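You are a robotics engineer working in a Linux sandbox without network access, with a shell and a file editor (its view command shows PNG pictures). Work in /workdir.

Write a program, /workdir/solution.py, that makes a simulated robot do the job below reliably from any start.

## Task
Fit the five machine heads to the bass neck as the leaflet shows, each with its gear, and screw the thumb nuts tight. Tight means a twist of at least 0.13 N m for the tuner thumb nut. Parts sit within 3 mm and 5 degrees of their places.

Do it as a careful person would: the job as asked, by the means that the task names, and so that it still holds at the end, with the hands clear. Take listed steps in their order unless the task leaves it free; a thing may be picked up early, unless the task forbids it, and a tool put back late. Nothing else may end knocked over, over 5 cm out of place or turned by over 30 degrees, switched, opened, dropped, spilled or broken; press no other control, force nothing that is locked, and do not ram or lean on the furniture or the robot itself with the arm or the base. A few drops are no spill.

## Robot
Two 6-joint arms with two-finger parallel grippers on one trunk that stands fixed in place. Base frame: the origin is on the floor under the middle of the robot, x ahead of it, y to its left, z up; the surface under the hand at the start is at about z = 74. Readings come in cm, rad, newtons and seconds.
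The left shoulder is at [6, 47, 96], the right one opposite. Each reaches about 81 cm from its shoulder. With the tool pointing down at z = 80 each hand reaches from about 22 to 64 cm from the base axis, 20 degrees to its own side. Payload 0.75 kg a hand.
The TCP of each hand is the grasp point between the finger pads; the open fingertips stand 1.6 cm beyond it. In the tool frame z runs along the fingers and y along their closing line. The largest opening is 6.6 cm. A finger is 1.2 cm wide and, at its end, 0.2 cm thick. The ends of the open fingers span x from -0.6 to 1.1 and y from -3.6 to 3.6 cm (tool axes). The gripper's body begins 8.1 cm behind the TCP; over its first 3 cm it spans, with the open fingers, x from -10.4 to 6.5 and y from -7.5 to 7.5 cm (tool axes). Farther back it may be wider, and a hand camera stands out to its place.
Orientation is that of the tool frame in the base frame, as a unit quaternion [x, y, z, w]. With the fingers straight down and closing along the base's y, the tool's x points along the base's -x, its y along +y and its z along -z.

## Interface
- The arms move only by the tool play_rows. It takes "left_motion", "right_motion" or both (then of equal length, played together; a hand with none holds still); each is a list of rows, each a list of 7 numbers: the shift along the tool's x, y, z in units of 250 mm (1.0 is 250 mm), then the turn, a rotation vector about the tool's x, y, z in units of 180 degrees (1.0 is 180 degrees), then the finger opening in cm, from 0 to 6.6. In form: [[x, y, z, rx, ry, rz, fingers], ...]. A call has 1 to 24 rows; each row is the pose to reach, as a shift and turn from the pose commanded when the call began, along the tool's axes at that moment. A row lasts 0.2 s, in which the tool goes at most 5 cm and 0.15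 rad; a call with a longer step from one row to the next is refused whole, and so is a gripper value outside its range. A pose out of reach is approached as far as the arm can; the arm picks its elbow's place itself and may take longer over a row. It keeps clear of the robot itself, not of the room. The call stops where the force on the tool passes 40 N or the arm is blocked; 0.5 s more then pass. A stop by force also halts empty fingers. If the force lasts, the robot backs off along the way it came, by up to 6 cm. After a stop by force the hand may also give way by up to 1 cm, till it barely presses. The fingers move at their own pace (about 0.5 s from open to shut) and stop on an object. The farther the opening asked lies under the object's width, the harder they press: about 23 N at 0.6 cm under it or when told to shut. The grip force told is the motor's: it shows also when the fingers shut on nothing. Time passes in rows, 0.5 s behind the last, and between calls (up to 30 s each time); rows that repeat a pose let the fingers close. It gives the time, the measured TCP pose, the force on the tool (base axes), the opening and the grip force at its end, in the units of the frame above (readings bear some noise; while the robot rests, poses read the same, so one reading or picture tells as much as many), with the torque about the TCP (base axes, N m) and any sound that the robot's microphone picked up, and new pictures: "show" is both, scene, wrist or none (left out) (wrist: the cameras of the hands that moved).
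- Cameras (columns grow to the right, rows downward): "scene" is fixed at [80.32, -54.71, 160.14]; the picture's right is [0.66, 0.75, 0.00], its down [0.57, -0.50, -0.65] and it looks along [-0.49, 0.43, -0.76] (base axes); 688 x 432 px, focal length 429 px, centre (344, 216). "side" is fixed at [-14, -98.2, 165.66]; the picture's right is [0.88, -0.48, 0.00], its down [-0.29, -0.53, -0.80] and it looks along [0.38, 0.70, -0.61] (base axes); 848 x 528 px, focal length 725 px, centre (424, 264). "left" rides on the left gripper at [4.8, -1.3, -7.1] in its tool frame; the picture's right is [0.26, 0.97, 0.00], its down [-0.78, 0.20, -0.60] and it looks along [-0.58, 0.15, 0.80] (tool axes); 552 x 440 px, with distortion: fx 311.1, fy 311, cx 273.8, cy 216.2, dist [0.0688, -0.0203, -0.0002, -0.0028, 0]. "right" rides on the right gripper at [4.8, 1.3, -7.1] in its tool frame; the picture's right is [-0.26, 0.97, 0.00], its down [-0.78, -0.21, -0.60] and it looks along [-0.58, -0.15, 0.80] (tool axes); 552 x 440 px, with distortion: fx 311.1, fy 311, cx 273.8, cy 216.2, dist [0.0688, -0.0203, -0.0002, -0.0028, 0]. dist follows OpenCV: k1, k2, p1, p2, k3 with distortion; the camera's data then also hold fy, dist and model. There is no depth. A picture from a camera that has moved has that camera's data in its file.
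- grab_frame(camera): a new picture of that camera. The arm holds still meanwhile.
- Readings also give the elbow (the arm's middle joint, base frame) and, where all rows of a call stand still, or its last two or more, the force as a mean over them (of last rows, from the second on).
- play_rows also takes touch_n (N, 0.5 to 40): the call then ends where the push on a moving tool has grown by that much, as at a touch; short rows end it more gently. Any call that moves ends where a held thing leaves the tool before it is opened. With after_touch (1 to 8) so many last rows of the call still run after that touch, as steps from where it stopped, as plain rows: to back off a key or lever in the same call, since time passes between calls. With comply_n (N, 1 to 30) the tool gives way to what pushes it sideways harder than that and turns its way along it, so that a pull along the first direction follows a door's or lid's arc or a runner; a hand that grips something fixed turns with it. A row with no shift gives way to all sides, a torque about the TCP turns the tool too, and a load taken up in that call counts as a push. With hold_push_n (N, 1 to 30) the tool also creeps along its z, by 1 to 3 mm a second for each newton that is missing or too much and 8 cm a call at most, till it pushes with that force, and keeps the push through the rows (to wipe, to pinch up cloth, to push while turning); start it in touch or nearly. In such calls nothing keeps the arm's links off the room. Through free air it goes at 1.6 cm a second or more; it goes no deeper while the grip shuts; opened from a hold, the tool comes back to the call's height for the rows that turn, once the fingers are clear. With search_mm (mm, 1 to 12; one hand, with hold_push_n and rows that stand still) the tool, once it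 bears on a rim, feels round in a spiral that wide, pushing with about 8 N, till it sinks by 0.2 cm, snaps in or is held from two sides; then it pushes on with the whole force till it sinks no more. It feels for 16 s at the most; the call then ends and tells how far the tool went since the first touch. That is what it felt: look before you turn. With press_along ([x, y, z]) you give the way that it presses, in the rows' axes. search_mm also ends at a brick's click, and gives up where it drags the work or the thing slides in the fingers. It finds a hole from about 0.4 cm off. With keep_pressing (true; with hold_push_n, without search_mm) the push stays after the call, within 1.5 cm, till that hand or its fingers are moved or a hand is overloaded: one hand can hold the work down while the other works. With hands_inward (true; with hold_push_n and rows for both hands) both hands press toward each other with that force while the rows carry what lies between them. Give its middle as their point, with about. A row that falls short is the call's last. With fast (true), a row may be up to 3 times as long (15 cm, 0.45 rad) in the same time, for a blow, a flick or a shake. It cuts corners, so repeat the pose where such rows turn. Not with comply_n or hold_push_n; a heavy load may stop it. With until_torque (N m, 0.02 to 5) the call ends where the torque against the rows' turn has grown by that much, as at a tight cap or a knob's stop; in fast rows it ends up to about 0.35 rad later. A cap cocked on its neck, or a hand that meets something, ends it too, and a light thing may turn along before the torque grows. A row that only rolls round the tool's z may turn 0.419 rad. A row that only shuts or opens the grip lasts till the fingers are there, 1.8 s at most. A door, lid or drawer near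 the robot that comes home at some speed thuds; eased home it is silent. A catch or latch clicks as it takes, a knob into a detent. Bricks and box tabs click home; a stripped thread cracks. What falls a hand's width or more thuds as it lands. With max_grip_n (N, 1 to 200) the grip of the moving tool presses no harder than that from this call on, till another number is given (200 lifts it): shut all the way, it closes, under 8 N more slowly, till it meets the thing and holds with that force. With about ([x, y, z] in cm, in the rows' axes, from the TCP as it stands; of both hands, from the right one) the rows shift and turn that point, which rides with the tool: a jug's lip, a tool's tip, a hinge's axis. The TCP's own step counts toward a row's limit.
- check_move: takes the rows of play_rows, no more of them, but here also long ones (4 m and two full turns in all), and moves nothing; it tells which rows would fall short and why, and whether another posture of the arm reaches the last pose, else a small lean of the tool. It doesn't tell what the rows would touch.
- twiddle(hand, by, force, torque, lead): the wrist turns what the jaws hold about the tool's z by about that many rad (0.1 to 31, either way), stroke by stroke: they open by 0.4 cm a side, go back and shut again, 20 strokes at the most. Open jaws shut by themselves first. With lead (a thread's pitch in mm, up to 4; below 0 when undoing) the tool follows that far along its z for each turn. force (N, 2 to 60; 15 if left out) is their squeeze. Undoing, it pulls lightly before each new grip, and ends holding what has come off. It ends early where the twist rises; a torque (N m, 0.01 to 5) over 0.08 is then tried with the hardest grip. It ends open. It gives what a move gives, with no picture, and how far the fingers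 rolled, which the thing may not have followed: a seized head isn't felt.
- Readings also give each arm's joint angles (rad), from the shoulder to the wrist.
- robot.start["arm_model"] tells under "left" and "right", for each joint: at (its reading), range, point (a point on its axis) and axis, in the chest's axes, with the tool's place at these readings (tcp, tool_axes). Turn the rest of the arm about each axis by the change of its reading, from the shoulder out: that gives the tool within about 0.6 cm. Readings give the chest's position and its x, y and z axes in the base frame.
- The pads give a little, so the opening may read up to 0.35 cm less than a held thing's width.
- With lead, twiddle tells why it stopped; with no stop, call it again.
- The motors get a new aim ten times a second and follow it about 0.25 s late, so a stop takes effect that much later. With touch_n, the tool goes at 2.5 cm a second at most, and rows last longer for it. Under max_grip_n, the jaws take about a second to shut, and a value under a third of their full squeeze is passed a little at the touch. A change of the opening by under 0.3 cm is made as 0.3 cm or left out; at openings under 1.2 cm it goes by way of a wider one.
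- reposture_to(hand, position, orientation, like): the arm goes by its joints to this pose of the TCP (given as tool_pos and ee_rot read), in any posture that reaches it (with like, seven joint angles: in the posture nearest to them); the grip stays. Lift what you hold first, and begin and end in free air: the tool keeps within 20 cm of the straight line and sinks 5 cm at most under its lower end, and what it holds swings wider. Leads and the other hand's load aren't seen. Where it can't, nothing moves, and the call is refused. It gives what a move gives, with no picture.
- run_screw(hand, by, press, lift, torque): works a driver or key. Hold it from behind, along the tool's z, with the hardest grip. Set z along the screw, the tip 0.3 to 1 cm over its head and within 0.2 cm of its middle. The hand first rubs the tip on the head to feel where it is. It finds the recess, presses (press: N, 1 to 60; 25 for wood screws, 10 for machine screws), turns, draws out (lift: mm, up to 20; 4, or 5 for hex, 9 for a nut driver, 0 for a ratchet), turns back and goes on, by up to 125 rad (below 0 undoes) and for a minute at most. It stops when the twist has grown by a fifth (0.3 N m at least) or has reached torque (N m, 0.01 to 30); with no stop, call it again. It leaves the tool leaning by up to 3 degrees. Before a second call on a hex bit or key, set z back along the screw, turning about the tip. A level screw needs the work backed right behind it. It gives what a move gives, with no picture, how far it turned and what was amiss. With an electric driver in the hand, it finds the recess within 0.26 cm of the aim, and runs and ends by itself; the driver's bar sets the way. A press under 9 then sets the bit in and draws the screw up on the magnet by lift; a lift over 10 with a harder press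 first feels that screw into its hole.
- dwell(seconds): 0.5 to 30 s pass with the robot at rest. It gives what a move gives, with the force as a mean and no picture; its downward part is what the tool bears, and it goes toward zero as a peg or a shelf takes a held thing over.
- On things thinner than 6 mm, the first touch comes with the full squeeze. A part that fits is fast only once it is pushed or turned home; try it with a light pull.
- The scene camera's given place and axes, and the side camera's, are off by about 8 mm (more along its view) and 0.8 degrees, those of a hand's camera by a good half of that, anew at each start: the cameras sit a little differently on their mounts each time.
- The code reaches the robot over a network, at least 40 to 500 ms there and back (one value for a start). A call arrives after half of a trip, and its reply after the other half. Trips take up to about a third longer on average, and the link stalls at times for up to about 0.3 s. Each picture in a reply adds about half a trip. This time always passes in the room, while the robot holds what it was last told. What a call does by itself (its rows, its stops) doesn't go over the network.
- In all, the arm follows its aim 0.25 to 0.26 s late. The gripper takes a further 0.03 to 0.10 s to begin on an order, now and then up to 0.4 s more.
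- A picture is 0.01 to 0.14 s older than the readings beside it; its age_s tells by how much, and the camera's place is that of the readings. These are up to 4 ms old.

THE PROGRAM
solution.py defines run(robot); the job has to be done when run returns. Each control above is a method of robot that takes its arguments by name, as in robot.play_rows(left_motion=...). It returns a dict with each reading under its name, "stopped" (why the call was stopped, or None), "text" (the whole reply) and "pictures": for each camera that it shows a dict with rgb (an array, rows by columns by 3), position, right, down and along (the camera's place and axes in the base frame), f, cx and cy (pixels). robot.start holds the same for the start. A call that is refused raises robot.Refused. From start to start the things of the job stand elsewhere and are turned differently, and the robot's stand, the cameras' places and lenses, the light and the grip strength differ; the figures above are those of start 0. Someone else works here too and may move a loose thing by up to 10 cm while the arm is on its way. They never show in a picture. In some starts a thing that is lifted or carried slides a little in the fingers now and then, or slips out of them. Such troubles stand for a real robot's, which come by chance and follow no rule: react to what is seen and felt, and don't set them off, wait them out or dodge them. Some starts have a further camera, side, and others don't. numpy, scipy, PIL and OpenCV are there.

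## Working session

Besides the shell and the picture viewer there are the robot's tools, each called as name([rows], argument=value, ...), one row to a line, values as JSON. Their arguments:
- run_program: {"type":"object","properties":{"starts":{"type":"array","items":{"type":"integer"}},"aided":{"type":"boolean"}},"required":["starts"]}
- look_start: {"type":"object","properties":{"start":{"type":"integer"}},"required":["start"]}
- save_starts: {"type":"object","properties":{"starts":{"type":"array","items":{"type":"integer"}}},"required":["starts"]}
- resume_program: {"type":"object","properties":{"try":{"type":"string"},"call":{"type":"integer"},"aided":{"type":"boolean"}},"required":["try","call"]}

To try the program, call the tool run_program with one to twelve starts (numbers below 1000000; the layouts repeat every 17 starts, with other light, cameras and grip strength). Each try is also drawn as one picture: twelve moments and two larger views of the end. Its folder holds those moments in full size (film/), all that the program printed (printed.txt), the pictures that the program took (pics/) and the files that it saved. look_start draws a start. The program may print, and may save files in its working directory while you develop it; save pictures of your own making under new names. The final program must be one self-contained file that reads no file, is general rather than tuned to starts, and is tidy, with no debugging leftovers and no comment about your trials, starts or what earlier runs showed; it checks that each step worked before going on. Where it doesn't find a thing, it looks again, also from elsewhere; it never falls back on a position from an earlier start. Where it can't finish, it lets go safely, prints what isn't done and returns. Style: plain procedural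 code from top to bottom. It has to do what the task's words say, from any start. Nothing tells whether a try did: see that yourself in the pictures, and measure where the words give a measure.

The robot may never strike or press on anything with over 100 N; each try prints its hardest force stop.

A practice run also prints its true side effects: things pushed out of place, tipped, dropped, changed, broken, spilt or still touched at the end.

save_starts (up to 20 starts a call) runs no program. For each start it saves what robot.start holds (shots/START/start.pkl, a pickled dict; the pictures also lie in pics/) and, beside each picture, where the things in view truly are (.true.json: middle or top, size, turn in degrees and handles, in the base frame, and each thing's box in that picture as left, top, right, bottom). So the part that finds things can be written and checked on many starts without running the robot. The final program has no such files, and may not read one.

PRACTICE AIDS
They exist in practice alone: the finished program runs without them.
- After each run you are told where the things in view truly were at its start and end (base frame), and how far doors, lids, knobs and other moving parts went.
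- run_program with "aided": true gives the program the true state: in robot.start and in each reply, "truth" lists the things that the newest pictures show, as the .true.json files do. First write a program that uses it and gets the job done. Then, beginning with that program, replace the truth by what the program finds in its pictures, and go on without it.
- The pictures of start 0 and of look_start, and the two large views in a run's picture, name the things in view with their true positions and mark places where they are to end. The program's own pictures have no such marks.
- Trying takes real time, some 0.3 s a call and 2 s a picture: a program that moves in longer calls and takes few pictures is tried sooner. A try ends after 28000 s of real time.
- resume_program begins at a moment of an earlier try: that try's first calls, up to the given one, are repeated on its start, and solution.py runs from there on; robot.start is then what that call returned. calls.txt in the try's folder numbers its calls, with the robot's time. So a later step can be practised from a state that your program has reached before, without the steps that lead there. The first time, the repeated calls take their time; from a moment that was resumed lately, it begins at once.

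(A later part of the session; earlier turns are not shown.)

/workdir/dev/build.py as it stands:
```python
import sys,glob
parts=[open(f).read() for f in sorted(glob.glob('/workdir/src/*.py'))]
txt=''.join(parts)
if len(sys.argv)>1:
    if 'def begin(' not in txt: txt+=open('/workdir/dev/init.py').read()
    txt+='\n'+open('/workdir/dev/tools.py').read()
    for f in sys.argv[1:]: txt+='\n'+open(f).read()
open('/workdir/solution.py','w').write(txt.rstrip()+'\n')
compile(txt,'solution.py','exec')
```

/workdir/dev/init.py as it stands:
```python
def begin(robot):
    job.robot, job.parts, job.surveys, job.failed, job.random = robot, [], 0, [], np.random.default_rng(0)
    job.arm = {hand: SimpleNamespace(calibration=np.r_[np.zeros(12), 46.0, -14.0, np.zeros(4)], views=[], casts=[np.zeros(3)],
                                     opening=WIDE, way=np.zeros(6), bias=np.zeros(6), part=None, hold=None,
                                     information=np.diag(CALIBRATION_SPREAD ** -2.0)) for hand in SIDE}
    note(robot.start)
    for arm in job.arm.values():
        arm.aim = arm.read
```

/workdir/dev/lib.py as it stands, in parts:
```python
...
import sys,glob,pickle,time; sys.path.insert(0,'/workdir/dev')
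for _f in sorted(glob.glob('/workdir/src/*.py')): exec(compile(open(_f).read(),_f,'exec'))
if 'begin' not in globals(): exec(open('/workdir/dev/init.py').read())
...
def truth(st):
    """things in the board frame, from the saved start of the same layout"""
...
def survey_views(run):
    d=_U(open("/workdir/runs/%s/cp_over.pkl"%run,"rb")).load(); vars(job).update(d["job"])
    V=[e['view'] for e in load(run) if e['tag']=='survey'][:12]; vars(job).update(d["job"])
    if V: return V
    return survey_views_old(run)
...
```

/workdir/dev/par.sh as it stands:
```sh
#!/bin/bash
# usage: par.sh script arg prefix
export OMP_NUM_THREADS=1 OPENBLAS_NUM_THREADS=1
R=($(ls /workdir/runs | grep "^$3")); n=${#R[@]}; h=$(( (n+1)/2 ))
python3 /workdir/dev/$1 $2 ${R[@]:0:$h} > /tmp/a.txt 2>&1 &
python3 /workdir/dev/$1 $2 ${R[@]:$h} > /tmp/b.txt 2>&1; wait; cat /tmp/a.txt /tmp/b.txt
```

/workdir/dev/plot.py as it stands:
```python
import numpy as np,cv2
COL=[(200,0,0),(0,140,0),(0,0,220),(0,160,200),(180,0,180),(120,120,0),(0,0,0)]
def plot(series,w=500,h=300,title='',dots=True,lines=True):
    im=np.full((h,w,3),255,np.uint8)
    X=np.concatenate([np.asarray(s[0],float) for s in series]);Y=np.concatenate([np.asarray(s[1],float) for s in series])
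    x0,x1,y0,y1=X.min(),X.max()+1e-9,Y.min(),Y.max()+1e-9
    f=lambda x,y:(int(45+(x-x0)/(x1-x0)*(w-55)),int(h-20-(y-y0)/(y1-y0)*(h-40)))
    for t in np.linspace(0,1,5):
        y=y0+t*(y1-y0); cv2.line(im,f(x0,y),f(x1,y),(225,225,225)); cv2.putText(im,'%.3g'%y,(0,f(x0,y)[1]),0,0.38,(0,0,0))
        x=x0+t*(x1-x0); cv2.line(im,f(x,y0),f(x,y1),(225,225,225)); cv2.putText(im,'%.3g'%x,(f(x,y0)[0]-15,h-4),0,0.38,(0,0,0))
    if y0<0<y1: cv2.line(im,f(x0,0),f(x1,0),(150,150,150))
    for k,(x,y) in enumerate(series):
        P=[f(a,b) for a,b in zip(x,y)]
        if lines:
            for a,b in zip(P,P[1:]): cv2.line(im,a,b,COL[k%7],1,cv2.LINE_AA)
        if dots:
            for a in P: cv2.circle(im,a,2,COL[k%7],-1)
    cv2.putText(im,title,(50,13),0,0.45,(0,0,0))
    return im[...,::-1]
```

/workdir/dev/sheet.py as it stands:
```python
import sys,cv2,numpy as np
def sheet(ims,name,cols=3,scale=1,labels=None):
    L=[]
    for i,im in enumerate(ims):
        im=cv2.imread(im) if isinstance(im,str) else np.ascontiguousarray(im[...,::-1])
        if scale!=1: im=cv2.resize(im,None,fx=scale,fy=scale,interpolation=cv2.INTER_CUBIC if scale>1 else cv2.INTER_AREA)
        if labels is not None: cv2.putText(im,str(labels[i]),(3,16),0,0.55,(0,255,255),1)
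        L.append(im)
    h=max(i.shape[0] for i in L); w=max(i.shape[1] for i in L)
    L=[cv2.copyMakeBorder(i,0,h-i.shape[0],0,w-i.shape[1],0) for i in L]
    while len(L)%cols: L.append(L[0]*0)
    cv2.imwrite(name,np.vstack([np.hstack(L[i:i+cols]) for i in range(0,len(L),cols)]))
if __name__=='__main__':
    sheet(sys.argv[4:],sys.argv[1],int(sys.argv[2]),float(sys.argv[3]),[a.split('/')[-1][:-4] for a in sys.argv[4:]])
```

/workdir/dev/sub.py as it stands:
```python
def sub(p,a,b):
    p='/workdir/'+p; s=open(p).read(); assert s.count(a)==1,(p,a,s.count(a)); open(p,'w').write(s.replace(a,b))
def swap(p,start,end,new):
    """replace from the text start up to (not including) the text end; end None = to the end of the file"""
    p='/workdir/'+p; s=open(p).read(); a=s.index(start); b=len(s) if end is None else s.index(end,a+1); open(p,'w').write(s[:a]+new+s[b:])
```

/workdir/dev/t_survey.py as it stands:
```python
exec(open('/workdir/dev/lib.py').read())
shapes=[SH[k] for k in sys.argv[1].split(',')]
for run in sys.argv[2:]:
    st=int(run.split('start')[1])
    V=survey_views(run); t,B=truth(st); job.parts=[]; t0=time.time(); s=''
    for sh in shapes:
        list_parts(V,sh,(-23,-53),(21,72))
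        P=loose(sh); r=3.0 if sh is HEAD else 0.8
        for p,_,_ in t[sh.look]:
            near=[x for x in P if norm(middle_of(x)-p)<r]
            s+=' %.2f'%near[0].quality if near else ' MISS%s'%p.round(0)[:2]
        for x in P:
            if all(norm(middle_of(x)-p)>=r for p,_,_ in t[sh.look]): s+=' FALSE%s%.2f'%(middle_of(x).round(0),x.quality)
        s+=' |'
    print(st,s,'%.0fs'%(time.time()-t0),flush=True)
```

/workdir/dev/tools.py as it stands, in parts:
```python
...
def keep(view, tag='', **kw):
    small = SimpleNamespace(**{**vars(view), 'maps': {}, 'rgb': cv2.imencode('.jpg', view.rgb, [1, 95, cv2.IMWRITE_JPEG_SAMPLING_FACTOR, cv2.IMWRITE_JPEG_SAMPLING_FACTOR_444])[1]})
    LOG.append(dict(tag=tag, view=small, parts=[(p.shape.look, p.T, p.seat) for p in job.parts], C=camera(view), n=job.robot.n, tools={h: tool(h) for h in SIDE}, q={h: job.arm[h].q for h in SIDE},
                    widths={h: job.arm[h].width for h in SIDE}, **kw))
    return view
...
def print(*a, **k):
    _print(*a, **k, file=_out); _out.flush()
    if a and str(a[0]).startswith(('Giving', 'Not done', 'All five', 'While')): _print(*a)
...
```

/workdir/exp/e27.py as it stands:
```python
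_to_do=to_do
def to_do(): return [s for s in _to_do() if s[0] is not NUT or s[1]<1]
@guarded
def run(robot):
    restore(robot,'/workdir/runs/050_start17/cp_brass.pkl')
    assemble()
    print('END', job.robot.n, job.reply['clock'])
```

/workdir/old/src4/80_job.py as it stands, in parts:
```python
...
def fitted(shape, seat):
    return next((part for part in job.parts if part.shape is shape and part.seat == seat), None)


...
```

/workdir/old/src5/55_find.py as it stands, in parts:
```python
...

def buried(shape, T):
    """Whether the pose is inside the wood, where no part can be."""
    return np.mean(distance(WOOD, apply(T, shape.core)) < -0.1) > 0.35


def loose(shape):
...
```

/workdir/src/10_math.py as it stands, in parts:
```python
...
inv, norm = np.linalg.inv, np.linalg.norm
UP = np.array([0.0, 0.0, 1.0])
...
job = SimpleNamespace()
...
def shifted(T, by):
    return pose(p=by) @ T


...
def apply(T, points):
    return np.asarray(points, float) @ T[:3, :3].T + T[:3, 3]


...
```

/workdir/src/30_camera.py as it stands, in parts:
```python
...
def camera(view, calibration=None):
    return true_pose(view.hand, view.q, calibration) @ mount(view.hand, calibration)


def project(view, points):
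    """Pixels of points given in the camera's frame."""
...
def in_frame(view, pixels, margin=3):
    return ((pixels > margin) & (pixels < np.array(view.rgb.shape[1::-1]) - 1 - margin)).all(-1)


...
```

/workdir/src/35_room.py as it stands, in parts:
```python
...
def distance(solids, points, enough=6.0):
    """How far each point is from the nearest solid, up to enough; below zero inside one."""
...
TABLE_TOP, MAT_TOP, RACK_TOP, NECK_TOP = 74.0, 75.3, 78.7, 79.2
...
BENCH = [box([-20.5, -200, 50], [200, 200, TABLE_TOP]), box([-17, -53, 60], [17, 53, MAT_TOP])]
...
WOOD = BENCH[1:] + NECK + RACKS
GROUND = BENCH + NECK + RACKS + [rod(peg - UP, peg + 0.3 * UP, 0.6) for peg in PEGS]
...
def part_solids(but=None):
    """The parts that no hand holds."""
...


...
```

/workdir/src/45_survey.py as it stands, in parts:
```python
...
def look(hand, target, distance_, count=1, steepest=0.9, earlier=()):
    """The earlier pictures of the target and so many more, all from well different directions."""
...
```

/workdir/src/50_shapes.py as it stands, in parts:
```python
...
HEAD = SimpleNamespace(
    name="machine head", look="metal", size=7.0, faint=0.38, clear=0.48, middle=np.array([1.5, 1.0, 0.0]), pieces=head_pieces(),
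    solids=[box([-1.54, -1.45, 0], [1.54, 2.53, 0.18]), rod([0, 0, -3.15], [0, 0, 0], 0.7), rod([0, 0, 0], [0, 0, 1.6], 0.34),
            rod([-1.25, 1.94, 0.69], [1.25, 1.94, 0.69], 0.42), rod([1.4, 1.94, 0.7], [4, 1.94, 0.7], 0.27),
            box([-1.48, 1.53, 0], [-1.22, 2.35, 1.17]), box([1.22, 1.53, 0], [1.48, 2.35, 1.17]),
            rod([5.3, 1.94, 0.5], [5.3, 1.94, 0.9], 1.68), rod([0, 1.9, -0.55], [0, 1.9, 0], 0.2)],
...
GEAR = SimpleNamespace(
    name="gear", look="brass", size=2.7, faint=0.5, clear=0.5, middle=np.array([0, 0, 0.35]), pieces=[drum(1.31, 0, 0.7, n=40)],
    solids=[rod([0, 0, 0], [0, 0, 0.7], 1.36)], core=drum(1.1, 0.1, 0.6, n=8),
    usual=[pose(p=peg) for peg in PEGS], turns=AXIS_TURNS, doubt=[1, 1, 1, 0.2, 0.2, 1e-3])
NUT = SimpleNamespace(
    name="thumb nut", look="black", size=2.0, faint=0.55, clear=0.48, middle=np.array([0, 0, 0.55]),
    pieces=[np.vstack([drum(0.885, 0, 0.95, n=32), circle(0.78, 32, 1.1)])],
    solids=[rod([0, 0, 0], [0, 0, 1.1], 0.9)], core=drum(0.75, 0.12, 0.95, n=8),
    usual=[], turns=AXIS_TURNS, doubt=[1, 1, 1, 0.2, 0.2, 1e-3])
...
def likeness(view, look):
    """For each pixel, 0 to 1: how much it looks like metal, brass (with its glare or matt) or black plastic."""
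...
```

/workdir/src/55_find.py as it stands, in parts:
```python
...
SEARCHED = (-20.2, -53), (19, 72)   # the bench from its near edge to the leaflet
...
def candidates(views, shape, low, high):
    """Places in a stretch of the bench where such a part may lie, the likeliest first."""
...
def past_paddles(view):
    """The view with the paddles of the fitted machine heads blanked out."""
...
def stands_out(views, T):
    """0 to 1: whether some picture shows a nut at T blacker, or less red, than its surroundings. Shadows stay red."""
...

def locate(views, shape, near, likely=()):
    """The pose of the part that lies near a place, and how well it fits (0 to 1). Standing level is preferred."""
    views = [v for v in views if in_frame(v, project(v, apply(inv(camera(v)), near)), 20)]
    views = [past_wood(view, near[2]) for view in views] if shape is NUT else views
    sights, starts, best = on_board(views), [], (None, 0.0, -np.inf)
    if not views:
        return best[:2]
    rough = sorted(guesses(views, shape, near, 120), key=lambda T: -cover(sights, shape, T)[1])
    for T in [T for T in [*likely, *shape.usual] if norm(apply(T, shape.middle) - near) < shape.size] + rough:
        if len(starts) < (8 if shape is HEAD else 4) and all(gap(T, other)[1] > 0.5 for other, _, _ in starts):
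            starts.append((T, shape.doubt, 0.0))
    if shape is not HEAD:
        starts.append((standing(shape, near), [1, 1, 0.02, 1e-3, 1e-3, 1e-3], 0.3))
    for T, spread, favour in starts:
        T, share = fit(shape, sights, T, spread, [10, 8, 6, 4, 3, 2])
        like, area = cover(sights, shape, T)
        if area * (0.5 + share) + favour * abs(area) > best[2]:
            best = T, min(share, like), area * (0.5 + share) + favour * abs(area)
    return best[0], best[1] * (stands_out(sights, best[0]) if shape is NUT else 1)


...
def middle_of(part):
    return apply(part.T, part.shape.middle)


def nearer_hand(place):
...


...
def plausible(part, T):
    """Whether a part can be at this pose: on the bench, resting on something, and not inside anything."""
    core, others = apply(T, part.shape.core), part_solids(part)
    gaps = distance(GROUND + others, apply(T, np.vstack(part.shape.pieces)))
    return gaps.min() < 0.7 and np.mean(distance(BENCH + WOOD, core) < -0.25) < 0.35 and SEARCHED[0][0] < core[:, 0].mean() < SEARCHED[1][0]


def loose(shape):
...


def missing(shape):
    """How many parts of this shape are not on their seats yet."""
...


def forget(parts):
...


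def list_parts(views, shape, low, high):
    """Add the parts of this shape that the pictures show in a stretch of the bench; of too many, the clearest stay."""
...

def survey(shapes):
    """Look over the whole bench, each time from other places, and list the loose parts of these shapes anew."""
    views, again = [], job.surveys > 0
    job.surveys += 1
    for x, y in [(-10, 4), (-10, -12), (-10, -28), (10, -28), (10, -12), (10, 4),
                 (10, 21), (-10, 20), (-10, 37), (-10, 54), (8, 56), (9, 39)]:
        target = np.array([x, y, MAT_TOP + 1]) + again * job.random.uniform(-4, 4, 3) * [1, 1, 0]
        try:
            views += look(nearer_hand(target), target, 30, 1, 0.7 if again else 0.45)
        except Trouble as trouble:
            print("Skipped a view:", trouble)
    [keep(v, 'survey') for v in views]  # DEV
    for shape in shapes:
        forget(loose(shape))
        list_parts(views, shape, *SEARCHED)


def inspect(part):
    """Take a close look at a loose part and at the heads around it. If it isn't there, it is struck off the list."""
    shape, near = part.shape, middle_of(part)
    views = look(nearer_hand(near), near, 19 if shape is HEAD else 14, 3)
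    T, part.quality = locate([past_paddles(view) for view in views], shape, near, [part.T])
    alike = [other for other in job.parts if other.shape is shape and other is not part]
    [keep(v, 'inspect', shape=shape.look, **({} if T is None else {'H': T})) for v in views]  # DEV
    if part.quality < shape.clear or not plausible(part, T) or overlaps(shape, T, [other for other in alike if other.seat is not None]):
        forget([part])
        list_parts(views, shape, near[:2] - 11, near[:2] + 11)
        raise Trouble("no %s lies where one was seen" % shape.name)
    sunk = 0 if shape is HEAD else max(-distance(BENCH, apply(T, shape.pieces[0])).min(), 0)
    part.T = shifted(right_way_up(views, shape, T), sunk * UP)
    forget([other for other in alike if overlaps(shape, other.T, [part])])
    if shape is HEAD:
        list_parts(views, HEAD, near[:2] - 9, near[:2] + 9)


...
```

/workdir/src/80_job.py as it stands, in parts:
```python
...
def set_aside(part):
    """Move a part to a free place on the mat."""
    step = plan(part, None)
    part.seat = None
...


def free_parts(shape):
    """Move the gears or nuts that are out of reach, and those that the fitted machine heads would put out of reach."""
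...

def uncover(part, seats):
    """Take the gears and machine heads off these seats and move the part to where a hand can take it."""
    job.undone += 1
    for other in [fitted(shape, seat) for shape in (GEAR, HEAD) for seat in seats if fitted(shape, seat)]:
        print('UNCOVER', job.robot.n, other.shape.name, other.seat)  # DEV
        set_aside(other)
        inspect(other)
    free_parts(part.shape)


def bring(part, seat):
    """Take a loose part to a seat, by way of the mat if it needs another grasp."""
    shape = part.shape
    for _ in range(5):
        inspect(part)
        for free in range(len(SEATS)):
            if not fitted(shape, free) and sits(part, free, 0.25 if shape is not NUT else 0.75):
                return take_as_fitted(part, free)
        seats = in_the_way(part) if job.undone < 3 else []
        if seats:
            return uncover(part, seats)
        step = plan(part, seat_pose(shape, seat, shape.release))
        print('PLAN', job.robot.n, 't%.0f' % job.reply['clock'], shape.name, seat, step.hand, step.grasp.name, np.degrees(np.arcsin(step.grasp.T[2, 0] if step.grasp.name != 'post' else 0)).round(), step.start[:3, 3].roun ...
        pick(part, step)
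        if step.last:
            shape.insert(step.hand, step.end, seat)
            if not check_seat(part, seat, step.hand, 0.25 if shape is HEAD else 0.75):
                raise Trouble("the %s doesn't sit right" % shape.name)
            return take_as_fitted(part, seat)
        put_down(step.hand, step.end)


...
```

```bash
cd /workdir && dev/par.sh t_survey.py black 050_ > /tmp/surv_new.txt; cat /tmp/surv_new.txt
```

```text
17  0.74 0.76 0.80 0.84 0.87 | 17s
18  0.71 0.67 0.71 0.82 0.71 | 18s
19  0.76 0.79 0.74 0.74 0.81 | 19s
20  0.71 0.82 0.73 0.72 0.76 | 17s
21  0.74 0.79 0.67 0.70 0.71 | 17s
24  0.73 0.74 0.78 0.74 0.70 | 16s
25  0.77 0.72 0.75 0.75 MISS[ -5. -31.] | 14s
30  0.71 0.66 0.74 0.76 0.72 | 16s
31  0.76 0.80 0.76 0.73 0.76 | 15s
32  0.73 0.71 0.78 0.70 0.80 | 17s
33  0.71 0.78 0.66 0.76 0.69 | 18s
63  0.69 0.67 0.70 0.75 0.79 | 16s
```

```bash
cd /workdir && cat > /tmp/t25.py <<'E'
exec(open('/workdir/dev/lib.py').read())
V=survey_views('050_start25'); t,B=truth(25); job.parts=[]
p=min((p for p,_,_ in t['black']),key=lambda p:norm(p[:2]-[-5,-31])); print(p)
W=[past_paddles(v) for v in V]
C=candidates(W,NUT,(-23,-53),(21,72)); print(len(C)); print(np.round(C[:14],1))
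print(locate(W,NUT,p))
ims=[]
for v in V:
    l=apply(inv(camera(v)),p); px=project(v,l)
    if l[2]>3 and in_frame(v,px,20):
        x,y=px.astype(int); im=cv2.copyMakeBorder(v.rgb,50,50,50,50,0)[y:y+100,x:x+100]
        lk=cv2.copyMakeBorder((likeness(v,'black')*255).astype(np.uint8),50,50,50,50,0)[y:y+100,x:x+100]
        ims+= [cv2.resize(im,None,fx=3,fy=3),cv2.resize(np.dstack([lk]*3),None,fx=3,fy=3)]
sheet(ims,'v/a.png',4)
E
python3 /tmp/t25.py
```

```text
[ -5.2 -31.2  75.8]
51
[[ -2.8  10.3  75.9]
 [ 11.   -0.2  75.9]
 [-15.1  10.9  75.9]
 [ -9.4   4.3  75.9]
 [ -5.2 -31.4  75.9]
 [-16.   23.2  75.9]
 [-10.3  51.1  75.9]
 [ 10.1  52.   75.9]
 [-20.2  -6.8  74.5]
 [-20.2  -4.7  74.5]
 [-20.2 -24.5  74.5]
 [-20.2 -20.3  74.5]
 [  2.    2.5  75.9]
 [-20.2 -17.6  74.5]]
(array([[  0.098,   0.615,  -0.782,  -4.496],
       [  0.066,  -0.789,  -0.611, -31.78 ],
       [ -0.993,   0.008,  -0.118,  74.818],
       [  0.   ,   0.   ,   0.   ,   1.   ]]), np.float32(0.82014346))
```

View /workdir/v/a.png

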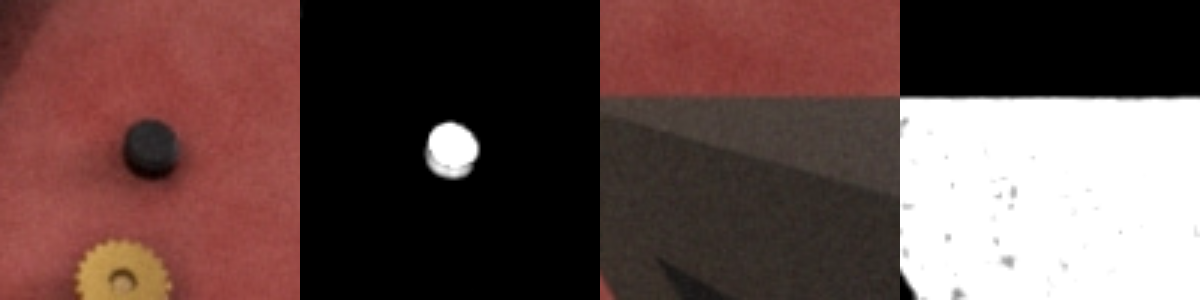

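```bash
cd /workdir && python3 - <<'E'
import sys; sys.path.insert(0,'/workdir/dev')
from sub import *
sub('src/55_find.py','''def locate(views, shape, near, likely=()):''','''def buried(shape, T):
    return np.mean(distance(BENCH + WOOD, apply(T, shape.core)) < -0.25) > 0.35


def locate(views, shape, near, likely=()):''')
sub('src/55_find.py','''        if area * (0.5 + share) + favour * abs(area) > best[2]:
            best = T, min(share, like), area * (0.5 + share) + favour * abs(area)
    return best[0], best[1] * (stands_out(sights, best[0]) if shape is NUT else 1)''','''        merit = area * (0.5 + share) + favour * abs(area)
        if merit > best[2] and not buried(shape, T):
            best = T, min(share, like), merit
    return best[0], best[1] * (stands_out(sights, best[0]) if shape is NUT and best[1] > 0 else 1)''')
sub('src/55_find.py','''    """Whether a part can be at this pose: on the bench, resting on something, and not inside anything."""
    core, others = apply(T, part.shape.core), part_solids(part)
    gaps = distance(GROUND + others, apply(T, np.vstack(part.shape.pieces)))
    return gaps.min() < 0.7 and np.mean(distance(BENCH + WOOD, core) < -0.25) < 0.35 and SEARCHED[0][0] < core[:, 0].mean() < SEARCHED[1][0]''','''    """Whether a part can be at this pose: on the bench and resting on something."""
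    gaps = distance(GROUND + part_solids(part), apply(T, np.vstack(part.shape.pieces)))
    return gaps.min() < 0.7 and SEARCHED[0][0] < apply(T, part.shape.middle)[0] < SEARCHED[1][0]''')
E
time dev/par.sh t_survey.py metal,brass,black 050_
```

```text
17  0.88 0.86 0.84 0.88 0.84 | 0.82 0.77 0.80 0.90 0.85 | 0.74 0.76 0.80 0.84 0.87 | 80s
18  0.89 0.86 0.86 0.96 0.90 | 0.96 0.97 0.98 0.95 0.97 | 0.71 0.67 0.71 0.82 0.71 | 87s
19  0.83 0.82 0.77 0.84 0.81 FALSE[12. 45. 80.]0.45 | 0.89 0.86 0.82 0.88 0.90 | 0.76 0.79 0.74 0.74 0.81 | 102s
20  0.83 1.01 1.00 0.87 0.90 | 0.83 0.84 MISS[ -6. -15.] 0.87 0.86 | 0.71 0.82 0.73 0.72 0.76 | 74s
21  0.92 0.91 MISS[-14.  20.] 0.87 MISS[-14.  38.] FALSE[-19.  34.  78.]0.42 | 0.97 0.97 0.96 0.93 0.94 | 0.74 0.79 0.67 0.70 0.71 | 71s
24  0.92 1.00 0.91 0.94 0.92 | MISS[-6. -4.] 0.86 0.90 0.86 0.97 FALSE[ 2. -1. 79.]0.52 | 0.73 0.74 0.78 0.74 0.70 | 63s
25  0.92 0.89 0.91 0.85 0.93 | 0.91 0.92 0.96 0.93 0.94 | 0.77 0.72 0.75 0.75 0.76 | 63s
30  0.83 0.84 0.95 0.87 0.83 | 0.74 0.72 MISS[ -6. -15.] 0.84 0.71 FALSE[ 8. 16. 80.]0.62 | 0.71 0.66 0.74 0.76 0.72 | 97s
31  0.86 0.92 0.86 0.96 0.96 | 0.97 0.92 0.83 0.93 0.96 | 0.76 0.80 0.76 0.73 0.76 | 87s
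32  0.83 0.65 0.87 0.86 0.90 | 0.82 0.65 0.87 0.88 0.73 | 0.73 0.71 0.78 0.70 0.80 | 68s
33  0.76 0.90 0.76 0.75 MISS[-19.  37.] FALSE[  8. -44.  81.]0.43 | 0.91 0.80 0.81 0.84 0.84 | 0.71 0.78 0.66 0.76 0.69 | 68s
63  0.90 0.77 MISS[-18.  33.] 0.89 0.94 | 0.79 0.85 0.84 0.85 0.92 | 0.69 0.67 0.70 0.75 0.79 | 76s
real	8m4.417s
user	15m25.698s
sys	0m9.363s
```

```bash
cd /workdir && for s in 19 20 21 24 30 33 63; do echo "== $s"; grep -E '^(machine head|gear) \[' runs/050_start$s/out.txt | awk '{printf "%s | ", $0} END {print ""}' | sed 's/machine head/H/g; s/gear/G/g; s/  */ /g'; done
```

```text
== 19
H [-11.9 55.3 75.9] 0.84 | H [ 5.4 60.3 75.6] 0.83 | H [-8.9 31. 77. ] 0.82 | H [-13.1 23. 77.1] 0.81 | H [ 6.8 35.7 76.8] 0.77 | H [11.8 46.2 80.2] 0.44 | G [ -6.6 -25.7 76.4] 0.9 | G [-6.4 -3.5 76.4] 0.88 | G [ -6.5 -20.2 76.4] 0.88 | G [-6.5 -9. 76.5] 0.85 | G [ -6.5 -14.6 76.4] 0.82 | 
== 20
H [-9.5 59.6 75.5] 0.91 | H [-12. 11. 76.8] 0.9 | H [10.5 40.8 78.8] 1.01 | H [10.5 33.6 78.8] 1.01 | H [12.8 55.1 76. ] 0.83 | G [ -6.2 -20.3 76.4] 0.87 | G [ -6.2 -25.9 76.4] 0.87 | G [-6.2 -9.1 76.5] 0.84 | G [ -6.2 -14.7 76.5] 0.83 | G [-6.2 -3.5 76.5] 0.83 | 
== 21
H [ 8.8 54.1 76. ] 0.92 | H [ 8.1 40.9 78.4] 0.92 | H [-15. 48.3 76.5] 0.87 | H [-18.3 20. 77. ] 0.52 | H [-19.4 34.2 77. ] 0.42 | H [-15.5 38. 76.8] 0.82 | G [-6.2 -3.5 76.5] 0.97 | G [-6.3 -9.1 76.5] 0.97 | G [ -6.2 -14.7 76.5] 0.97 | G [ -6.3 -25.9 76.5] 0.94 | G [ -6.2 -20.3 76.5] 0.93 | 
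== 24
H [-7.8 50.4 78.5] 0.94 | H [-18.6 37. 76.2] 0.93 | H [ 4.4 52.5 76.4] 0.92 | H [10.9 31. 78.7] 0.91 | H [10.4 40.9 78.7] 1.0 | G [ -6.4 -26. 76.4] 0.98 | G [ -6.3 -14.8 76.4] 0.9 | G [-6.3 -9.1 76.4] 0.86 | G [ -6.3 -20.3 76.3] 0.86 | G [-6.2 -3.5 76.4] 0.85 | 
== 30
H [ 8. 31.2 78.5] 0.95 | H [ 0.7 58.1 75.8] 0.88 | H [15.7 53.3 76.1] 0.84 | H [ 0.9 44.5 77.4] 0.83 | H [-9.6 31.4 76.8] 0.82 | G [ 7.8 16.2 79.7] 0.62 | G [-6.2 -3.5 76.3] 0.75 | G [-6. -8.9 76. ] 0.72 | G [ -6.1 -25.9 76.2] 0.7 | 
== 33
H [ 5.2 40.8 78.4] 0.92 | H [ 6.7 55.5 75.8] 0.77 | H [15.9 28.7 76.3] 0.76 | H [-13.4 54.3 75.9] 0.76 | H [ 7.7 -44. 81.2] 0.4 | G [-6.1 -3.5 76.5] 0.91 | G [ -6. -20.3 76.5] 0.85 | G [ -6. -25.9 76.5] 0.84 | G [ -6. -14.7 76.5] 0.81 | G [-6. -9.1 76.5] 0.8 | 
== 63
H [-5.9 56.1 75.5] 0.92 | H [-15.4 43.8 76.4] 0.92 | H [11.1 61.2 75.6] 0.91 | H [-10.6 26.1 77. ] 0.77 | H [10.9 44.8 82.2] 0.41 | G [ -6.1 -25.9 76.5] 0.92 | G [-6.1 -9.1 76.5] 0.86 | G [ -6.1 -20.3 76.5] 0.86 | G [ -6.1 -14.7 76.5] 0.84 | G [-6.1 -3.5 76.5] 0.79 | 
```

```bash
cd /workdir && sed -i "s#glob.glob('/workdir/src/\*.py')#glob.glob('/workdir/'+__import__('os').environ.get('SRC','src')+'/*.py')#" dev/lib.py && export OMP_NUM_THREADS=1 && (SRC=old/src9 python3 dev/t_survey.py metal,brass 050_start20 050_start24 > /tmp/a.txt 2>&1 & SRC=old/src9 python3 dev/t_survey.py metal,brass 050_start21 050_start30 > /tmp/b.txt 2>&1; wait; cat /tmp/a.txt /tmp/b.txt)
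```

```text
20  0.83 1.01 1.00 0.87 0.90 | 0.83 0.84 MISS[ -6. -15.] 0.87 0.86 | 57s
24  0.92 1.00 0.91 0.94 0.92 | MISS[-6. -4.] 0.86 0.90 0.86 0.97 FALSE[ 2. -1. 79.]0.52 | 44s
21  0.92 0.91 MISS[-14.  20.] 0.87 MISS[-14.  38.] FALSE[-19.  34.  78.]0.42 | 0.97 0.97 0.96 0.93 0.94 | 57s
30  0.83 0.84 0.95 0.87 0.83 | 0.74 0.72 MISS[ -6. -15.] 0.84 0.71 FALSE[ 8. 16. 80.]0.62 | 47s
```

```bash
cd /workdir && export OMP_NUM_THREADS=1 && (SRC=old/src8 python3 dev/t_survey.py metal,brass 050_start20 050_start24 > /tmp/a.txt 2>&1 & SRC=old/src8 python3 dev/t_survey.py metal,brass 050_start21 050_start30 > /tmp/b.txt 2>&1; wait; cat /tmp/a.txt /tmp/b.txt); diff old/src8/55_find.py src/55_find.py
```

```text
20  0.83 1.01 1.00 0.87 0.90 | 0.83 0.84 MISS[ -6. -15.] 0.87 0.86 | 44s
24  0.92 1.00 0.91 0.94 0.92 | MISS[-6. -4.] 0.86 0.90 0.86 0.97 FALSE[ 2. -1. 79.]0.52 | 39s
21  0.92 0.91 MISS[-14.  20.] 0.87 MISS[-14.  38.] FALSE[-19.  34.  78.]0.42 | 0.97 0.97 0.96 0.93 0.94 | 42s
30  0.83 0.84 0.95 0.87 0.83 | 0.74 0.72 MISS[ -6. -15.] 0.84 0.71 FALSE[ 8. 16. 80.]0.62 | 44s
45c45,46
<     field *= (distance(solids_of(rivals(shape)), points, 1.0) > 0.6).all(2, keepdims=True)
---
>     field *= (distance(solids_of([part for part in rivals(shape) if part.seat is None]), points, 1.0) > 0.6).all(2, keepdims=True)
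>     field *= distance(solids_of([part for part in job.parts if part.seat is not None]), points, 1.0) > 0.6
97,98c98,108
< def contrast(views, T):
<     """How much blacker than most of its surroundings a nut at T is where that shows best. Shadows score low."""
---
> def past_paddles(view):
>     """The view with the paddles of the fitted machine heads blanked out."""
>     mask, M = hidden(view), inv(camera(view))
>     for part in job.parts:
>         if part.shape is HEAD and part.seat is not None:
>             mask = mask | cv2.dilate(silhouette(view, M @ part.T, OVERHANG), np.ones((7, 7), np.uint8))
>     return blanked(view, mask)
> 
> 
> def stands_out(views, T):
>     """0 to 1: whether some picture shows a nut at T blacker, or less red, than its surroundings. Shadows stay red."""
101,104c111,118
<         inside, like = silhouette(view, M @ T, NUT), likeness(view, NUT.look)
<         around = cv2.dilate(inside, np.ones((15, 15), np.uint8)) > cv2.dilate(inside, np.ones((7, 7), np.uint8))
<         if around.any():
<             best = max(best, like[inside > 0].mean() - np.percentile(like[around], 75))
---
>         whole = silhouette(view, M @ T, NUT)
>         ring = cv2.dilate(whole, np.ones((15, 15), np.uint8)) > cv2.dilate(whole, np.ones((7, 7), np.uint8))
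>         inside, around = whole > hidden(view), ring > hidden(view)
>         if inside.sum() > max(0.4 * whole.sum(), 20) and around.sum() > 10:
>             like, red = likeness(view, NUT.look), tints(cv2.GaussianBlur(view.rgb * view.gains, (0, 0), 0.7))[0]
>             greyest = np.percentile(red[inside], 25)
>             blacker = ramp(like[inside].mean() - np.percentile(like[ring], 75), 0.2, 0.68) * ramp(greyest, 0.42, 0.28)
>             best = max(best, blacker, ramp(np.percentile(red[around], 25) - greyest, 0.25, 0.45))
107a122,125
> def buried(shape, T):
>     return np.mean(distance(BENCH + WOOD, apply(T, shape.core)) < -0.25) > 0.35
> 
> 
124,126c142,145
<         if area * (0.5 + share) + favour * abs(area) > best[2]:
<             best = T, min(share, like), area * (0.5 + share) + favour * abs(area)
<     return best[0], best[1] * (ramp(contrast(sights, best[0]), 0.2, 0.68) if shape is NUT else 1)
---
>         merit = area * (0.5 + share) + favour * abs(area)
>         if merit > best[2] and not buried(shape, T):
>             best = T, min(share, like), merit
>     return best[0], best[1] * (stands_out(sights, best[0]) if shape is NUT and best[1] > 0 else 1)
160,163c179,181
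<     """Whether a part can be at this pose: on the bench, resting on something, and not inside anything."""
<     core, others = apply(T, part.shape.core), part_solids(part)
<     gaps = distance(GROUND + others, apply(T, np.vstack(part.shape.pieces)))
<     return gaps.min() < 0.7 and np.mean(distance(BENCH + WOOD, core) < -0.25) < 0.35 and SEARCHED[0][0] < core[:, 0].mean() < SEARCHED[1][0]
---
>     """Whether a part can be at this pose: on the bench and resting on something."""
>     gaps = distance(GROUND + part_solids(part), apply(T, np.vstack(part.shape.pieces)))
>     return gaps.min() < 0.7 and SEARCHED[0][0] < apply(T, part.shape.middle)[0] < SEARCHED[1][0]
169a188,192
> def missing(shape):
>     """How many parts of this shape are not on their seats yet."""
>     return len(SEATS) - sum(part.shape is shape and part.seat is not None for part in job.parts)
> 
> 
176c199
<     tried = []
---
>     views, tried = [past_paddles(view) for view in views], []
185,186c208
<     wanted = len(SEATS) - sum(part.shape is shape and part.seat is not None for part in job.parts)
<     forget(sorted(loose(shape), key=lambda part: -part.quality)[wanted + (shape is HEAD):])
---
>     forget(sorted(loose(shape), key=lambda part: -part.quality)[missing(shape) + (shape is HEAD):])
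210c232
<     T, part.quality = locate(views, shape, near, [part.T])
---
>     T, part.quality = locate([past_paddles(view) for view in views], shape, near, [part.T])
217c239,240
<     part.T = right_way_up(views, shape, T)
---
>     sunk = 0 if shape is HEAD else max(-distance(BENCH, apply(T, shape.pieces[0])).min(), 0)
>     part.T = shifted(right_way_up(views, shape, T), sunk * UP)
```

```bash
cd /workdir && python3 - <<'E'
import sys; sys.path.insert(0,'/workdir/dev')
from sub import *
swap('src/55_find.py','def survey(shapes):','def inspect(part):','''def search_headstock(shape):
    """As long as parts are lacking, look closely along the edges of the headstock, where the paddles hide the mat."""
    for x, y in [(-2, 10.5), (-2, 17), (10.5, 15)]:
        target = np.array([x, y, MAT_TOP + 0.5]) + job.random.uniform(-1, 1, 3) * [0.5, 2, 0]
        if sum(part.quality > 0.6 for part in loose(shape)) < missing(shape):
            views = look(nearer_hand(target), target, 16, 3)
            [keep(v, 'under') for v in views]  # DEV
            list_parts(views, shape, target[:2] - 8, target[:2] + 8)
            print('UNDER', target.round(1), [(middle_of(p).round(1), round(p.quality, 2)) for p in loose(shape)])  # DEV


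def survey(shapes):
    """Look over the whole bench, each time from other places, and list the loose parts of these shapes anew."""
    views, again = [], job.surveys > 0
    job.surveys += 1
    for x, y in [(-10, 4), (-10, -12), (-10, -28), (10, -28), (10, -12), (10, 4),
                 (10, 21), (-10, 20), (-10, 37), (-10, 54), (8, 56), (9, 39)]:
        target = np.array([x, y, MAT_TOP + 1]) + again * job.random.uniform(-4, 4, 3) * [1, 1, 0]
        try:
            views += look(nearer_hand(target), target, 30, 1, 0.7 if again else 0.45)
        except Trouble as trouble:
            print("Skipped a view:", trouble)
    [keep(v, 'survey') for v in views]  # DEV
    for shape in shapes:
        forget(loose(shape))
        list_parts(views, shape, *SEARCHED)
        if again and shape is not HEAD:
            search_headstock(shape)


''')
E
sed -n '/^def search_headstock/,/^def past_others/p' src/55_find.py | head -60; python3 dev/build.py exp/e27.py
```

```text
def search_headstock(shape):
    """As long as parts are lacking, look closely along the edges of the headstock, where the paddles hide the mat."""
    for x, y in [(-2, 10.5), (-2, 17), (10.5, 15)]:
        target = np.array([x, y, MAT_TOP + 0.5]) + job.random.uniform(-1, 1, 3) * [0.5, 2, 0]
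        if sum(part.quality > 0.6 for part in loose(shape)) < missing(shape):
            views = look(nearer_hand(target), target, 16, 3)
            [keep(v, 'under') for v in views]  # DEV
            list_parts(views, shape, target[:2] - 8, target[:2] + 8)
            print('UNDER', target.round(1), [(middle_of(p).round(1), round(p.quality, 2)) for p in loose(shape)])  # DEV


def survey(shapes):
    """Look over the whole bench, each time from other places, and list the loose parts of these shapes anew."""
    views, again = [], job.surveys > 0
    job.surveys += 1
    for x, y in [(-10, 4), (-10, -12), (-10, -28), (10, -28), (10, -12), (10, 4),
                 (10, 21), (-10, 20), (-10, 37), (-10, 54), (8, 56), (9, 39)]:
        target = np.array([x, y, MAT_TOP + 1]) + again * job.random.uniform(-4, 4, 3) * [1, 1, 0]
        try:
            views += look(nearer_hand(target), target, 30, 1, 0.7 if again else 0.45)
        except Trouble as trouble:
            print("Skipped a view:", trouble)
    [keep(v, 'survey') for v in views]  # DEV
    for shape in shapes:
        forget(loose(shape))
        list_parts(views, shape, *SEARCHED)
        if again and shape is not HEAD:
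            search_headstock(shape)


def inspect(part):
    """Take a close look at a loose part and at the heads around it. If it isn't there, it is struck off the list."""
    shape, near = part.shape, middle_of(part)
    views = look(nearer_hand(near), near, 19 if shape is HEAD else 14, 3)
    T, part.quality = locate([past_paddles(view) for view in views], shape, near, [part.T])
    alike = [other for other in job.parts if other.shape is shape and other is not part]
    [keep(v, 'inspect', shape=shape.look, **({} if T is None else {'H': T})) for v in views]  # DEV
    if part.quality < shape.clear or not plausible(part, T) or overlaps(shape, T, [other for other in alike if other.seat is not None]):
        forget([part])
        list_parts(views, shape, near[:2] - 11, near[:2] + 11)
        raise Trouble("no %s lies where one was seen" % shape.name)
    sunk = 0 if shape is HEAD else max(-distance(BENCH, apply(T, shape.pieces[0])).min(), 0)
    part.T = shifted(right_way_up(views, shape, T), sunk * UP)
    forget([other for other in alike if overlaps(shape, other.T, [part])])
    if shape is HEAD:
        list_parts(views, HEAD, near[:2] - 9, near[:2] + 9)


def past_others(view, part):
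```

resume_program(try="050_start17", call=612)

```text
start 17: the program ran to its end; ended at 1817 s after 231 calls; force stops 0; side effects: none; picture: runs/053_start17/film.png
truly, at the start (base frame, cm): machine head middle [43.3, 39.9, 75.2], turned 135.0 degrees; tuner gear middle [36.9, -21.0, 76.4], turned -90.0 degrees; machine head middle [50.1, 26.8, 76.5], turned 110.0 degrees; tuner gear middle [36.9, -26.6, 76.4], turned -90.0 degrees; machine head middle [34.9, 2.4, 76.5], turned -120.0 degrees; tuner gear middle [36.9, -32.2, 76.4], turned -90.0 degrees; machine head middle [34.3, 33.2, 75.6], turned -36.0 degrees; tuner gear middle [36.9, -37.8, 76.4], turned -90.0 degrees; machine head middle [37.0, 16.7, 76.5], turned 176.0 degrees; tuner gear middle [36.9, -43.4, 76.4], turned -90.0 degrees; tuner thumb nut middle [36.4, -9.4, 75.8], turned -165.0 degrees; tuner thumb nut middle [53.8, -21.8, 75.8], turned 47.0 degrees; tuner thumb nut middle [29.3, -8.7, 75.8], turned 109.0 degrees; tuner thumb nut middle [43.0, -35.1, 75.8], turned -118.0 degrees; tuner thumb nut middle [43.1, -48.1, 75.8], turned -50.0 degrees; neck work board middle [43.1, -17.5, 76.3], turned -90.0 degrees
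truly, at the end (base frame, cm): machine head middle [42.3, 2.6, 78.4], turned -90.0 degrees; tuner gear middle [49.3, -0.2, 79.7], turned -134.0 degrees; machine head middle [42.4, -9.0, 78.4], turned -90.0 degrees; tuner gear middle [49.3, -6.0, 79.7], turned -110.0 degrees; machine head middle [52.0, 0.8, 78.4], turned 88.0 degrees; tuner gear middle [45.0, -8.0, 79.7], turned -22.0 degrees; machine head middle [42.3, -3.3, 78.4], turned -90.0 degrees; tuner gear middle [45.0, 3.6, 79.7], turned -166.0 degrees; machine head middle [52.0, -4.9, 78.4], turned 91.0 degrees; tuner gear middle [45.1, -2.2, 79.7], turned 41.0 degrees; tuner thumb nut middle [42.0, -4.5, 75.8], turned -159.0 degrees; tuner thumb nut middle [53.8, -21.8, 75.8], turned 47.0 degrees; tuner thumb nut middle [49.2, -0.2, 80.6], turned 156.0 degrees; tuner thumb nut middle [43.0, -35.1, 75.8], turned -118.0 degrees; tuner thumb nut middle [43.1, -48.1, 75.8], turned -50.0 degrees; neck work board middle [43.1, -17.5, 76.3], turned -90.0 degrees
```

```bash
cd /workdir; grep -v '^   stroke\|^   firm' runs/053_start17/out.txt | cut -c1-220 | head -70
```

```text
checkpoint black0_0 call 612 clock 1217.0
Trying again: no thumb nut lies where one was seen
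checkpoint black0_1 call 618 clock 1231.0
UNDER [-2.1 10.4 75.8] [(array([ -0.1, -30.6,  75.9]), np.float32(0.81)), (array([ -0.2, -17.6,  75.9]), np.float32(0.76)), (array([-13.8,   8.8,  75.9]), np.float32(0.72)), (array([10.7, -4.3, 75.9]), np.float32(0.72)),
UNDER [-1.5 17.6 75.8] [(array([ -0.1, -30.6,  75.9]), np.float32(0.81)), (array([ -0.2, -17.6,  75.9]), np.float32(0.76)), (array([-13.8,   8.8,  75.9]), np.float32(0.72)), (array([10.7, -4.3, 75.9]), np.float32(0.72)),
UNDER [10.1 15.2 75.8] [(array([ -0.1, -30.6,  75.9]), np.float32(0.81)), (array([ -0.2, -17.6,  75.9]), np.float32(0.76)), (array([-13.8,   8.8,  75.9]), np.float32(0.72)), (array([10.7, -4.3, 75.9]), np.float32(0.72)),
UNCOVER 676 gear 3
   last look q 0.60 [ 0.04 -0.07 -0.  ] 0.0
   last look q 0.58 [ 0.01  0.02 -0.  ] 0.0
686 t1420 r at part at [ 1.83 14.67 80.98] F [-6.1 -7.4  2.3] M [-0.05  0.06 -0.11] w 3.60 g 0 miss [-0.01 -0.07 -0.11] [-0.1  0.3  0. ] 
687 t1421 r shut at [ 1.84 14.71 81.01] F [ -9.7 -12.1   1.5] M [ 0.13 -0.06 -0.09] w 3.01 g 32 miss [ 0.   -0.03 -0.08] [-0.2  0.   0.2] 
Trying again: the fingers missed the gear
checkpoint brass3_0 call 689 clock 1425.5
checkpoint black0_2 call 696 clock 1440.6
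PLAN 702 t1455 thumb nut 0 left rim -28.0 [-13.8   8.8  75.3] tilt 0.0 [ 6.1 17.4 80.6] 0.32 q 0.83
   last look q 0.84 [ 0.    0.04 -0.  ] 0.0
   last look q 0.84 [ 0.   -0.01 -0.  ] 0.0
712 t1477 l at part at [-13.68   9.1   77.3 ] F [ 3.7 -5.6 -5. ] M [-0.08 -0.06  0.  ] w 2.91 g 0 miss [-0.01  0.07 -0.07] [ 0.1  0.1 -0.2] 
713 t1479 l shut at [-13.71   9.11  77.39] F [0.5 0.7 0.4] M [-0.1  -0.03  0.07] w 1.67 g 32 miss [-0.04  0.08  0.02] [ 0.2  0.1 -0.3] 
   hold n 27 share 1.00 like 0.77 w 1.67 [0.03 0.01 0.05] [ 0.   2.2 -0. ]
   hold n 27 share 1.00 like 0.76 w 1.67 [0.02 0.01 0.04] [-0.   2.2 -0. ]
719 t1489 l lower 1.40 got [-0.14 -0.02  1.25] at [ 5.8  17.59 83.89] F [-1.7  0.3  2.4] M [ 0.11  0.08 -0.07] w 1.67 g 33 
   hold n 27 share 1.00 like 0.77 w 1.67 [0.02 0.01 0.05] [ 0.   2.5 -0. ]
   stud q 0.69 [ 0.1  -0.08 -0.04]
721 t1492 l lower 0.54 got [-0.1   0.02  0.51] at [ 6.36 17.9  83.11] F [-11.2   9.9   1.7] M [0.09 0.13 0.09] w 1.67 g 32 
722 t1493 l lower 0.44 got [0.19 0.04 0.48] at [ 6.61 17.91 83.07] F [ 2.8 -1.2  3.3] M [ 0.11  0.14 -0.08] w 1.67 g 32 
723 t1494 l lower 0.34 got [-0.21  0.06  0.22] at [ 6.25 17.93 82.82] F [-4.9  5.7  1.8] M [-0.01 -0.16  0.  ] w 1.67 g 31 
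724 t1496 l lower -0.26 got [ 0.06 -0.16  0.15] at [ 6.5  17.73 82.75] F [-4.4  3.2  5. ] M [0.09 0.19 0.05] w 1.67 g 32 
725 t1497 l lower -0.35 got [ 0.14 -0.22  0.16] at [ 6.57 17.68 82.75] F [-3.   3.4  6.4] M [ 0.07 -0.02 -0.07] w 1.67 g 32 
726 t1499 l lift 0.85 got [ 0.15 -0.02  0.97] at [ 6.71 17.66 83.72] F [ 4.6 -4.3 -5.4] M [ 0.14 -0.03 -0.08] w 1.67 g 32 
   hangs? down 0.73 up 0.22 by 1.01
728 t1502 l lower 0.56 got [0.12 0.06 0.6 ] at [ 6.14 17.59 83.19] F [ 2.4 -2.4  1.6] M [ 0.04  0.07 -0.04] w 1.67 g 32 
729 t1503 l lower 0.46 got [-0.08  0.02  0.37] at [ 5.96 17.55 82.97] F [-3.7  5.1  2.1] M [-0.05 -0.11 -0.04] w 1.67 g 32 
730 t1504 l lower 0.36 got [-0.01 -0.05  0.24] at [ 6.01 17.49 82.84] F [ 4.1 -3.1  2.3] M [0.05 0.19 0.06] w 1.67 g 32 
731 t1505 l lower -0.24 got [-0.01 -0.01  0.03] at [ 6.01 17.51 82.62] F [-10.8  12.6   5.8] M [ 0.01  0.06 -0.07] w 1.67 g 32 
732 t1506 l lower -0.47 got [ 0.05 -0.06  0.01] at [ 6.06 17.46 82.6 ] F [-5.7  5.6  8.6] M [-0.07  0.04 -0.16] w 1.64 g 32 
IN thumb nut after 0 [ 0.05 -0.06  0.01]
734 t1512 l first turn, half 0.79 rim 0.16 at [ 6.06 17.14 82.61] F [-17.   12.8   2.6] M [-0.12  0.01  0.17] w 1.58 g 32 
SEAT thumb nut 0 [0.01 0.2  0.69] [-0.4 -1.5  0.3] q 0.67
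checkpoint black0_3 call 746 clock 1548.8
TIGHTEN 746 t1549 0 left lean -35.0 half 0.79 cost 0.18
   stud q 0.65 [ 0.17 -0.15 -0.05]
SEAT thumb nut 0 [ 0.   -0.05 -0.  ] [1.5 0.5 0.5] q 0.73
END 843 1816.3
```

```bash
cd /workdir && python3 - <<'E'
import sys; sys.path.insert(0,'/workdir/dev')
from sub import *
swap('src/80_job.py','def uncover(part, seats):','def bring(part, seat):','''def uncover(part, seats):
    """Take the gears, by their upper half, and the machine heads off these seats. Then move the part out of the way."""
    job.undone, part.tries = job.undone + 1, 0
    for shape, higher in (GEAR, 0.25), (HEAD, 0.0):
        for other in filter(None, [fitted(shape, seat) for seat in seats]):
            print('UNCOVER', job.robot.n, other.shape.name, other.seat)  # DEV
            other.T = shifted(other.T, higher * UP)
            set_aside(other)
            inspect(other)
    free_parts(part.shape)


''')
sub('src/80_job.py','if job.undone < 3 else []','if job.undone < 5 else []')
E
python3 dev/build.py exp/e27.py
```

```text
(no output)
```

resume_program(try="050_start17", call=612)

```text
start 17: the program ran to its end; ended at 2110 s after 372 calls; force stops 0; side effects: none; picture: runs/054_start17/film.png
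truly, at the start (base frame, cm): machine head middle [43.3, 39.9, 75.2], turned 135.0 degrees; tuner gear middle [36.9, -21.0, 76.4], turned -90.0 degrees; machine head middle [50.1, 26.8, 76.5], turned 110.0 degrees; tuner gear middle [36.9, -26.6, 76.4], turned -90.0 degrees; machine head middle [34.9, 2.4, 76.5], turned -120.0 degrees; tuner gear middle [36.9, -32.2, 76.4], turned -90.0 degrees; machine head middle [34.3, 33.2, 75.6], turned -36.0 degrees; tuner gear middle [36.9, -37.8, 76.4], turned -90.0 degrees; machine head middle [37.0, 16.7, 76.5], turned 176.0 degrees; tuner gear middle [36.9, -43.4, 76.4], turned -90.0 degrees; tuner thumb nut middle [36.4, -9.4, 75.8], turned -165.0 degrees; tuner thumb nut middle [53.8, -21.8, 75.8], turned 47.0 degrees; tuner thumb nut middle [29.3, -8.7, 75.8], turned 109.0 degrees; tuner thumb nut middle [43.0, -35.1, 75.8], turned -118.0 degrees; tuner thumb nut middle [43.1, -48.1, 75.8], turned -50.0 degrees; neck work board middle [43.1, -17.5, 76.3], turned -90.0 degrees
truly, at the end (base frame, cm): machine head middle [42.4, 2.5, 78.4], turned -90.0 degrees; tuner gear middle [49.3, -0.3, 79.7], turned -132.0 degrees; machine head middle [42.4, -9.1, 78.4], turned -90.0 degrees; tuner gear middle [49.3, -6.0, 79.7], turned -110.0 degrees; machine head middle [52.0, 0.6, 78.4], turned 86.0 degrees; tuner gear middle [45.1, -8.1, 79.7], turned -22.0 degrees; machine head middle [42.4, -3.4, 78.4], turned -90.0 degrees; tuner gear middle [45.1, 3.5, 79.7], turned -166.0 degrees; machine head middle [52.0, -5.0, 78.4], turned 91.0 degrees; tuner gear middle [45.1, -2.3, 79.7], turned 140.0 degrees; tuner thumb nut middle [32.7, -19.4, 75.8], turned 29.0 degrees; tuner thumb nut middle [53.8, -21.8, 75.8], turned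 47.0 degrees; tuner thumb nut middle [49.3, -0.3, 80.6], turned 155.0 degrees; tuner thumb nut middle [43.0, -35.1, 75.8], turned -118.0 degrees; tuner thumb nut middle [43.1, -48.1, 75.8], turned -50.0 degrees; neck work board middle [43.1, -17.5, 76.3], turned -90.0 degrees
```

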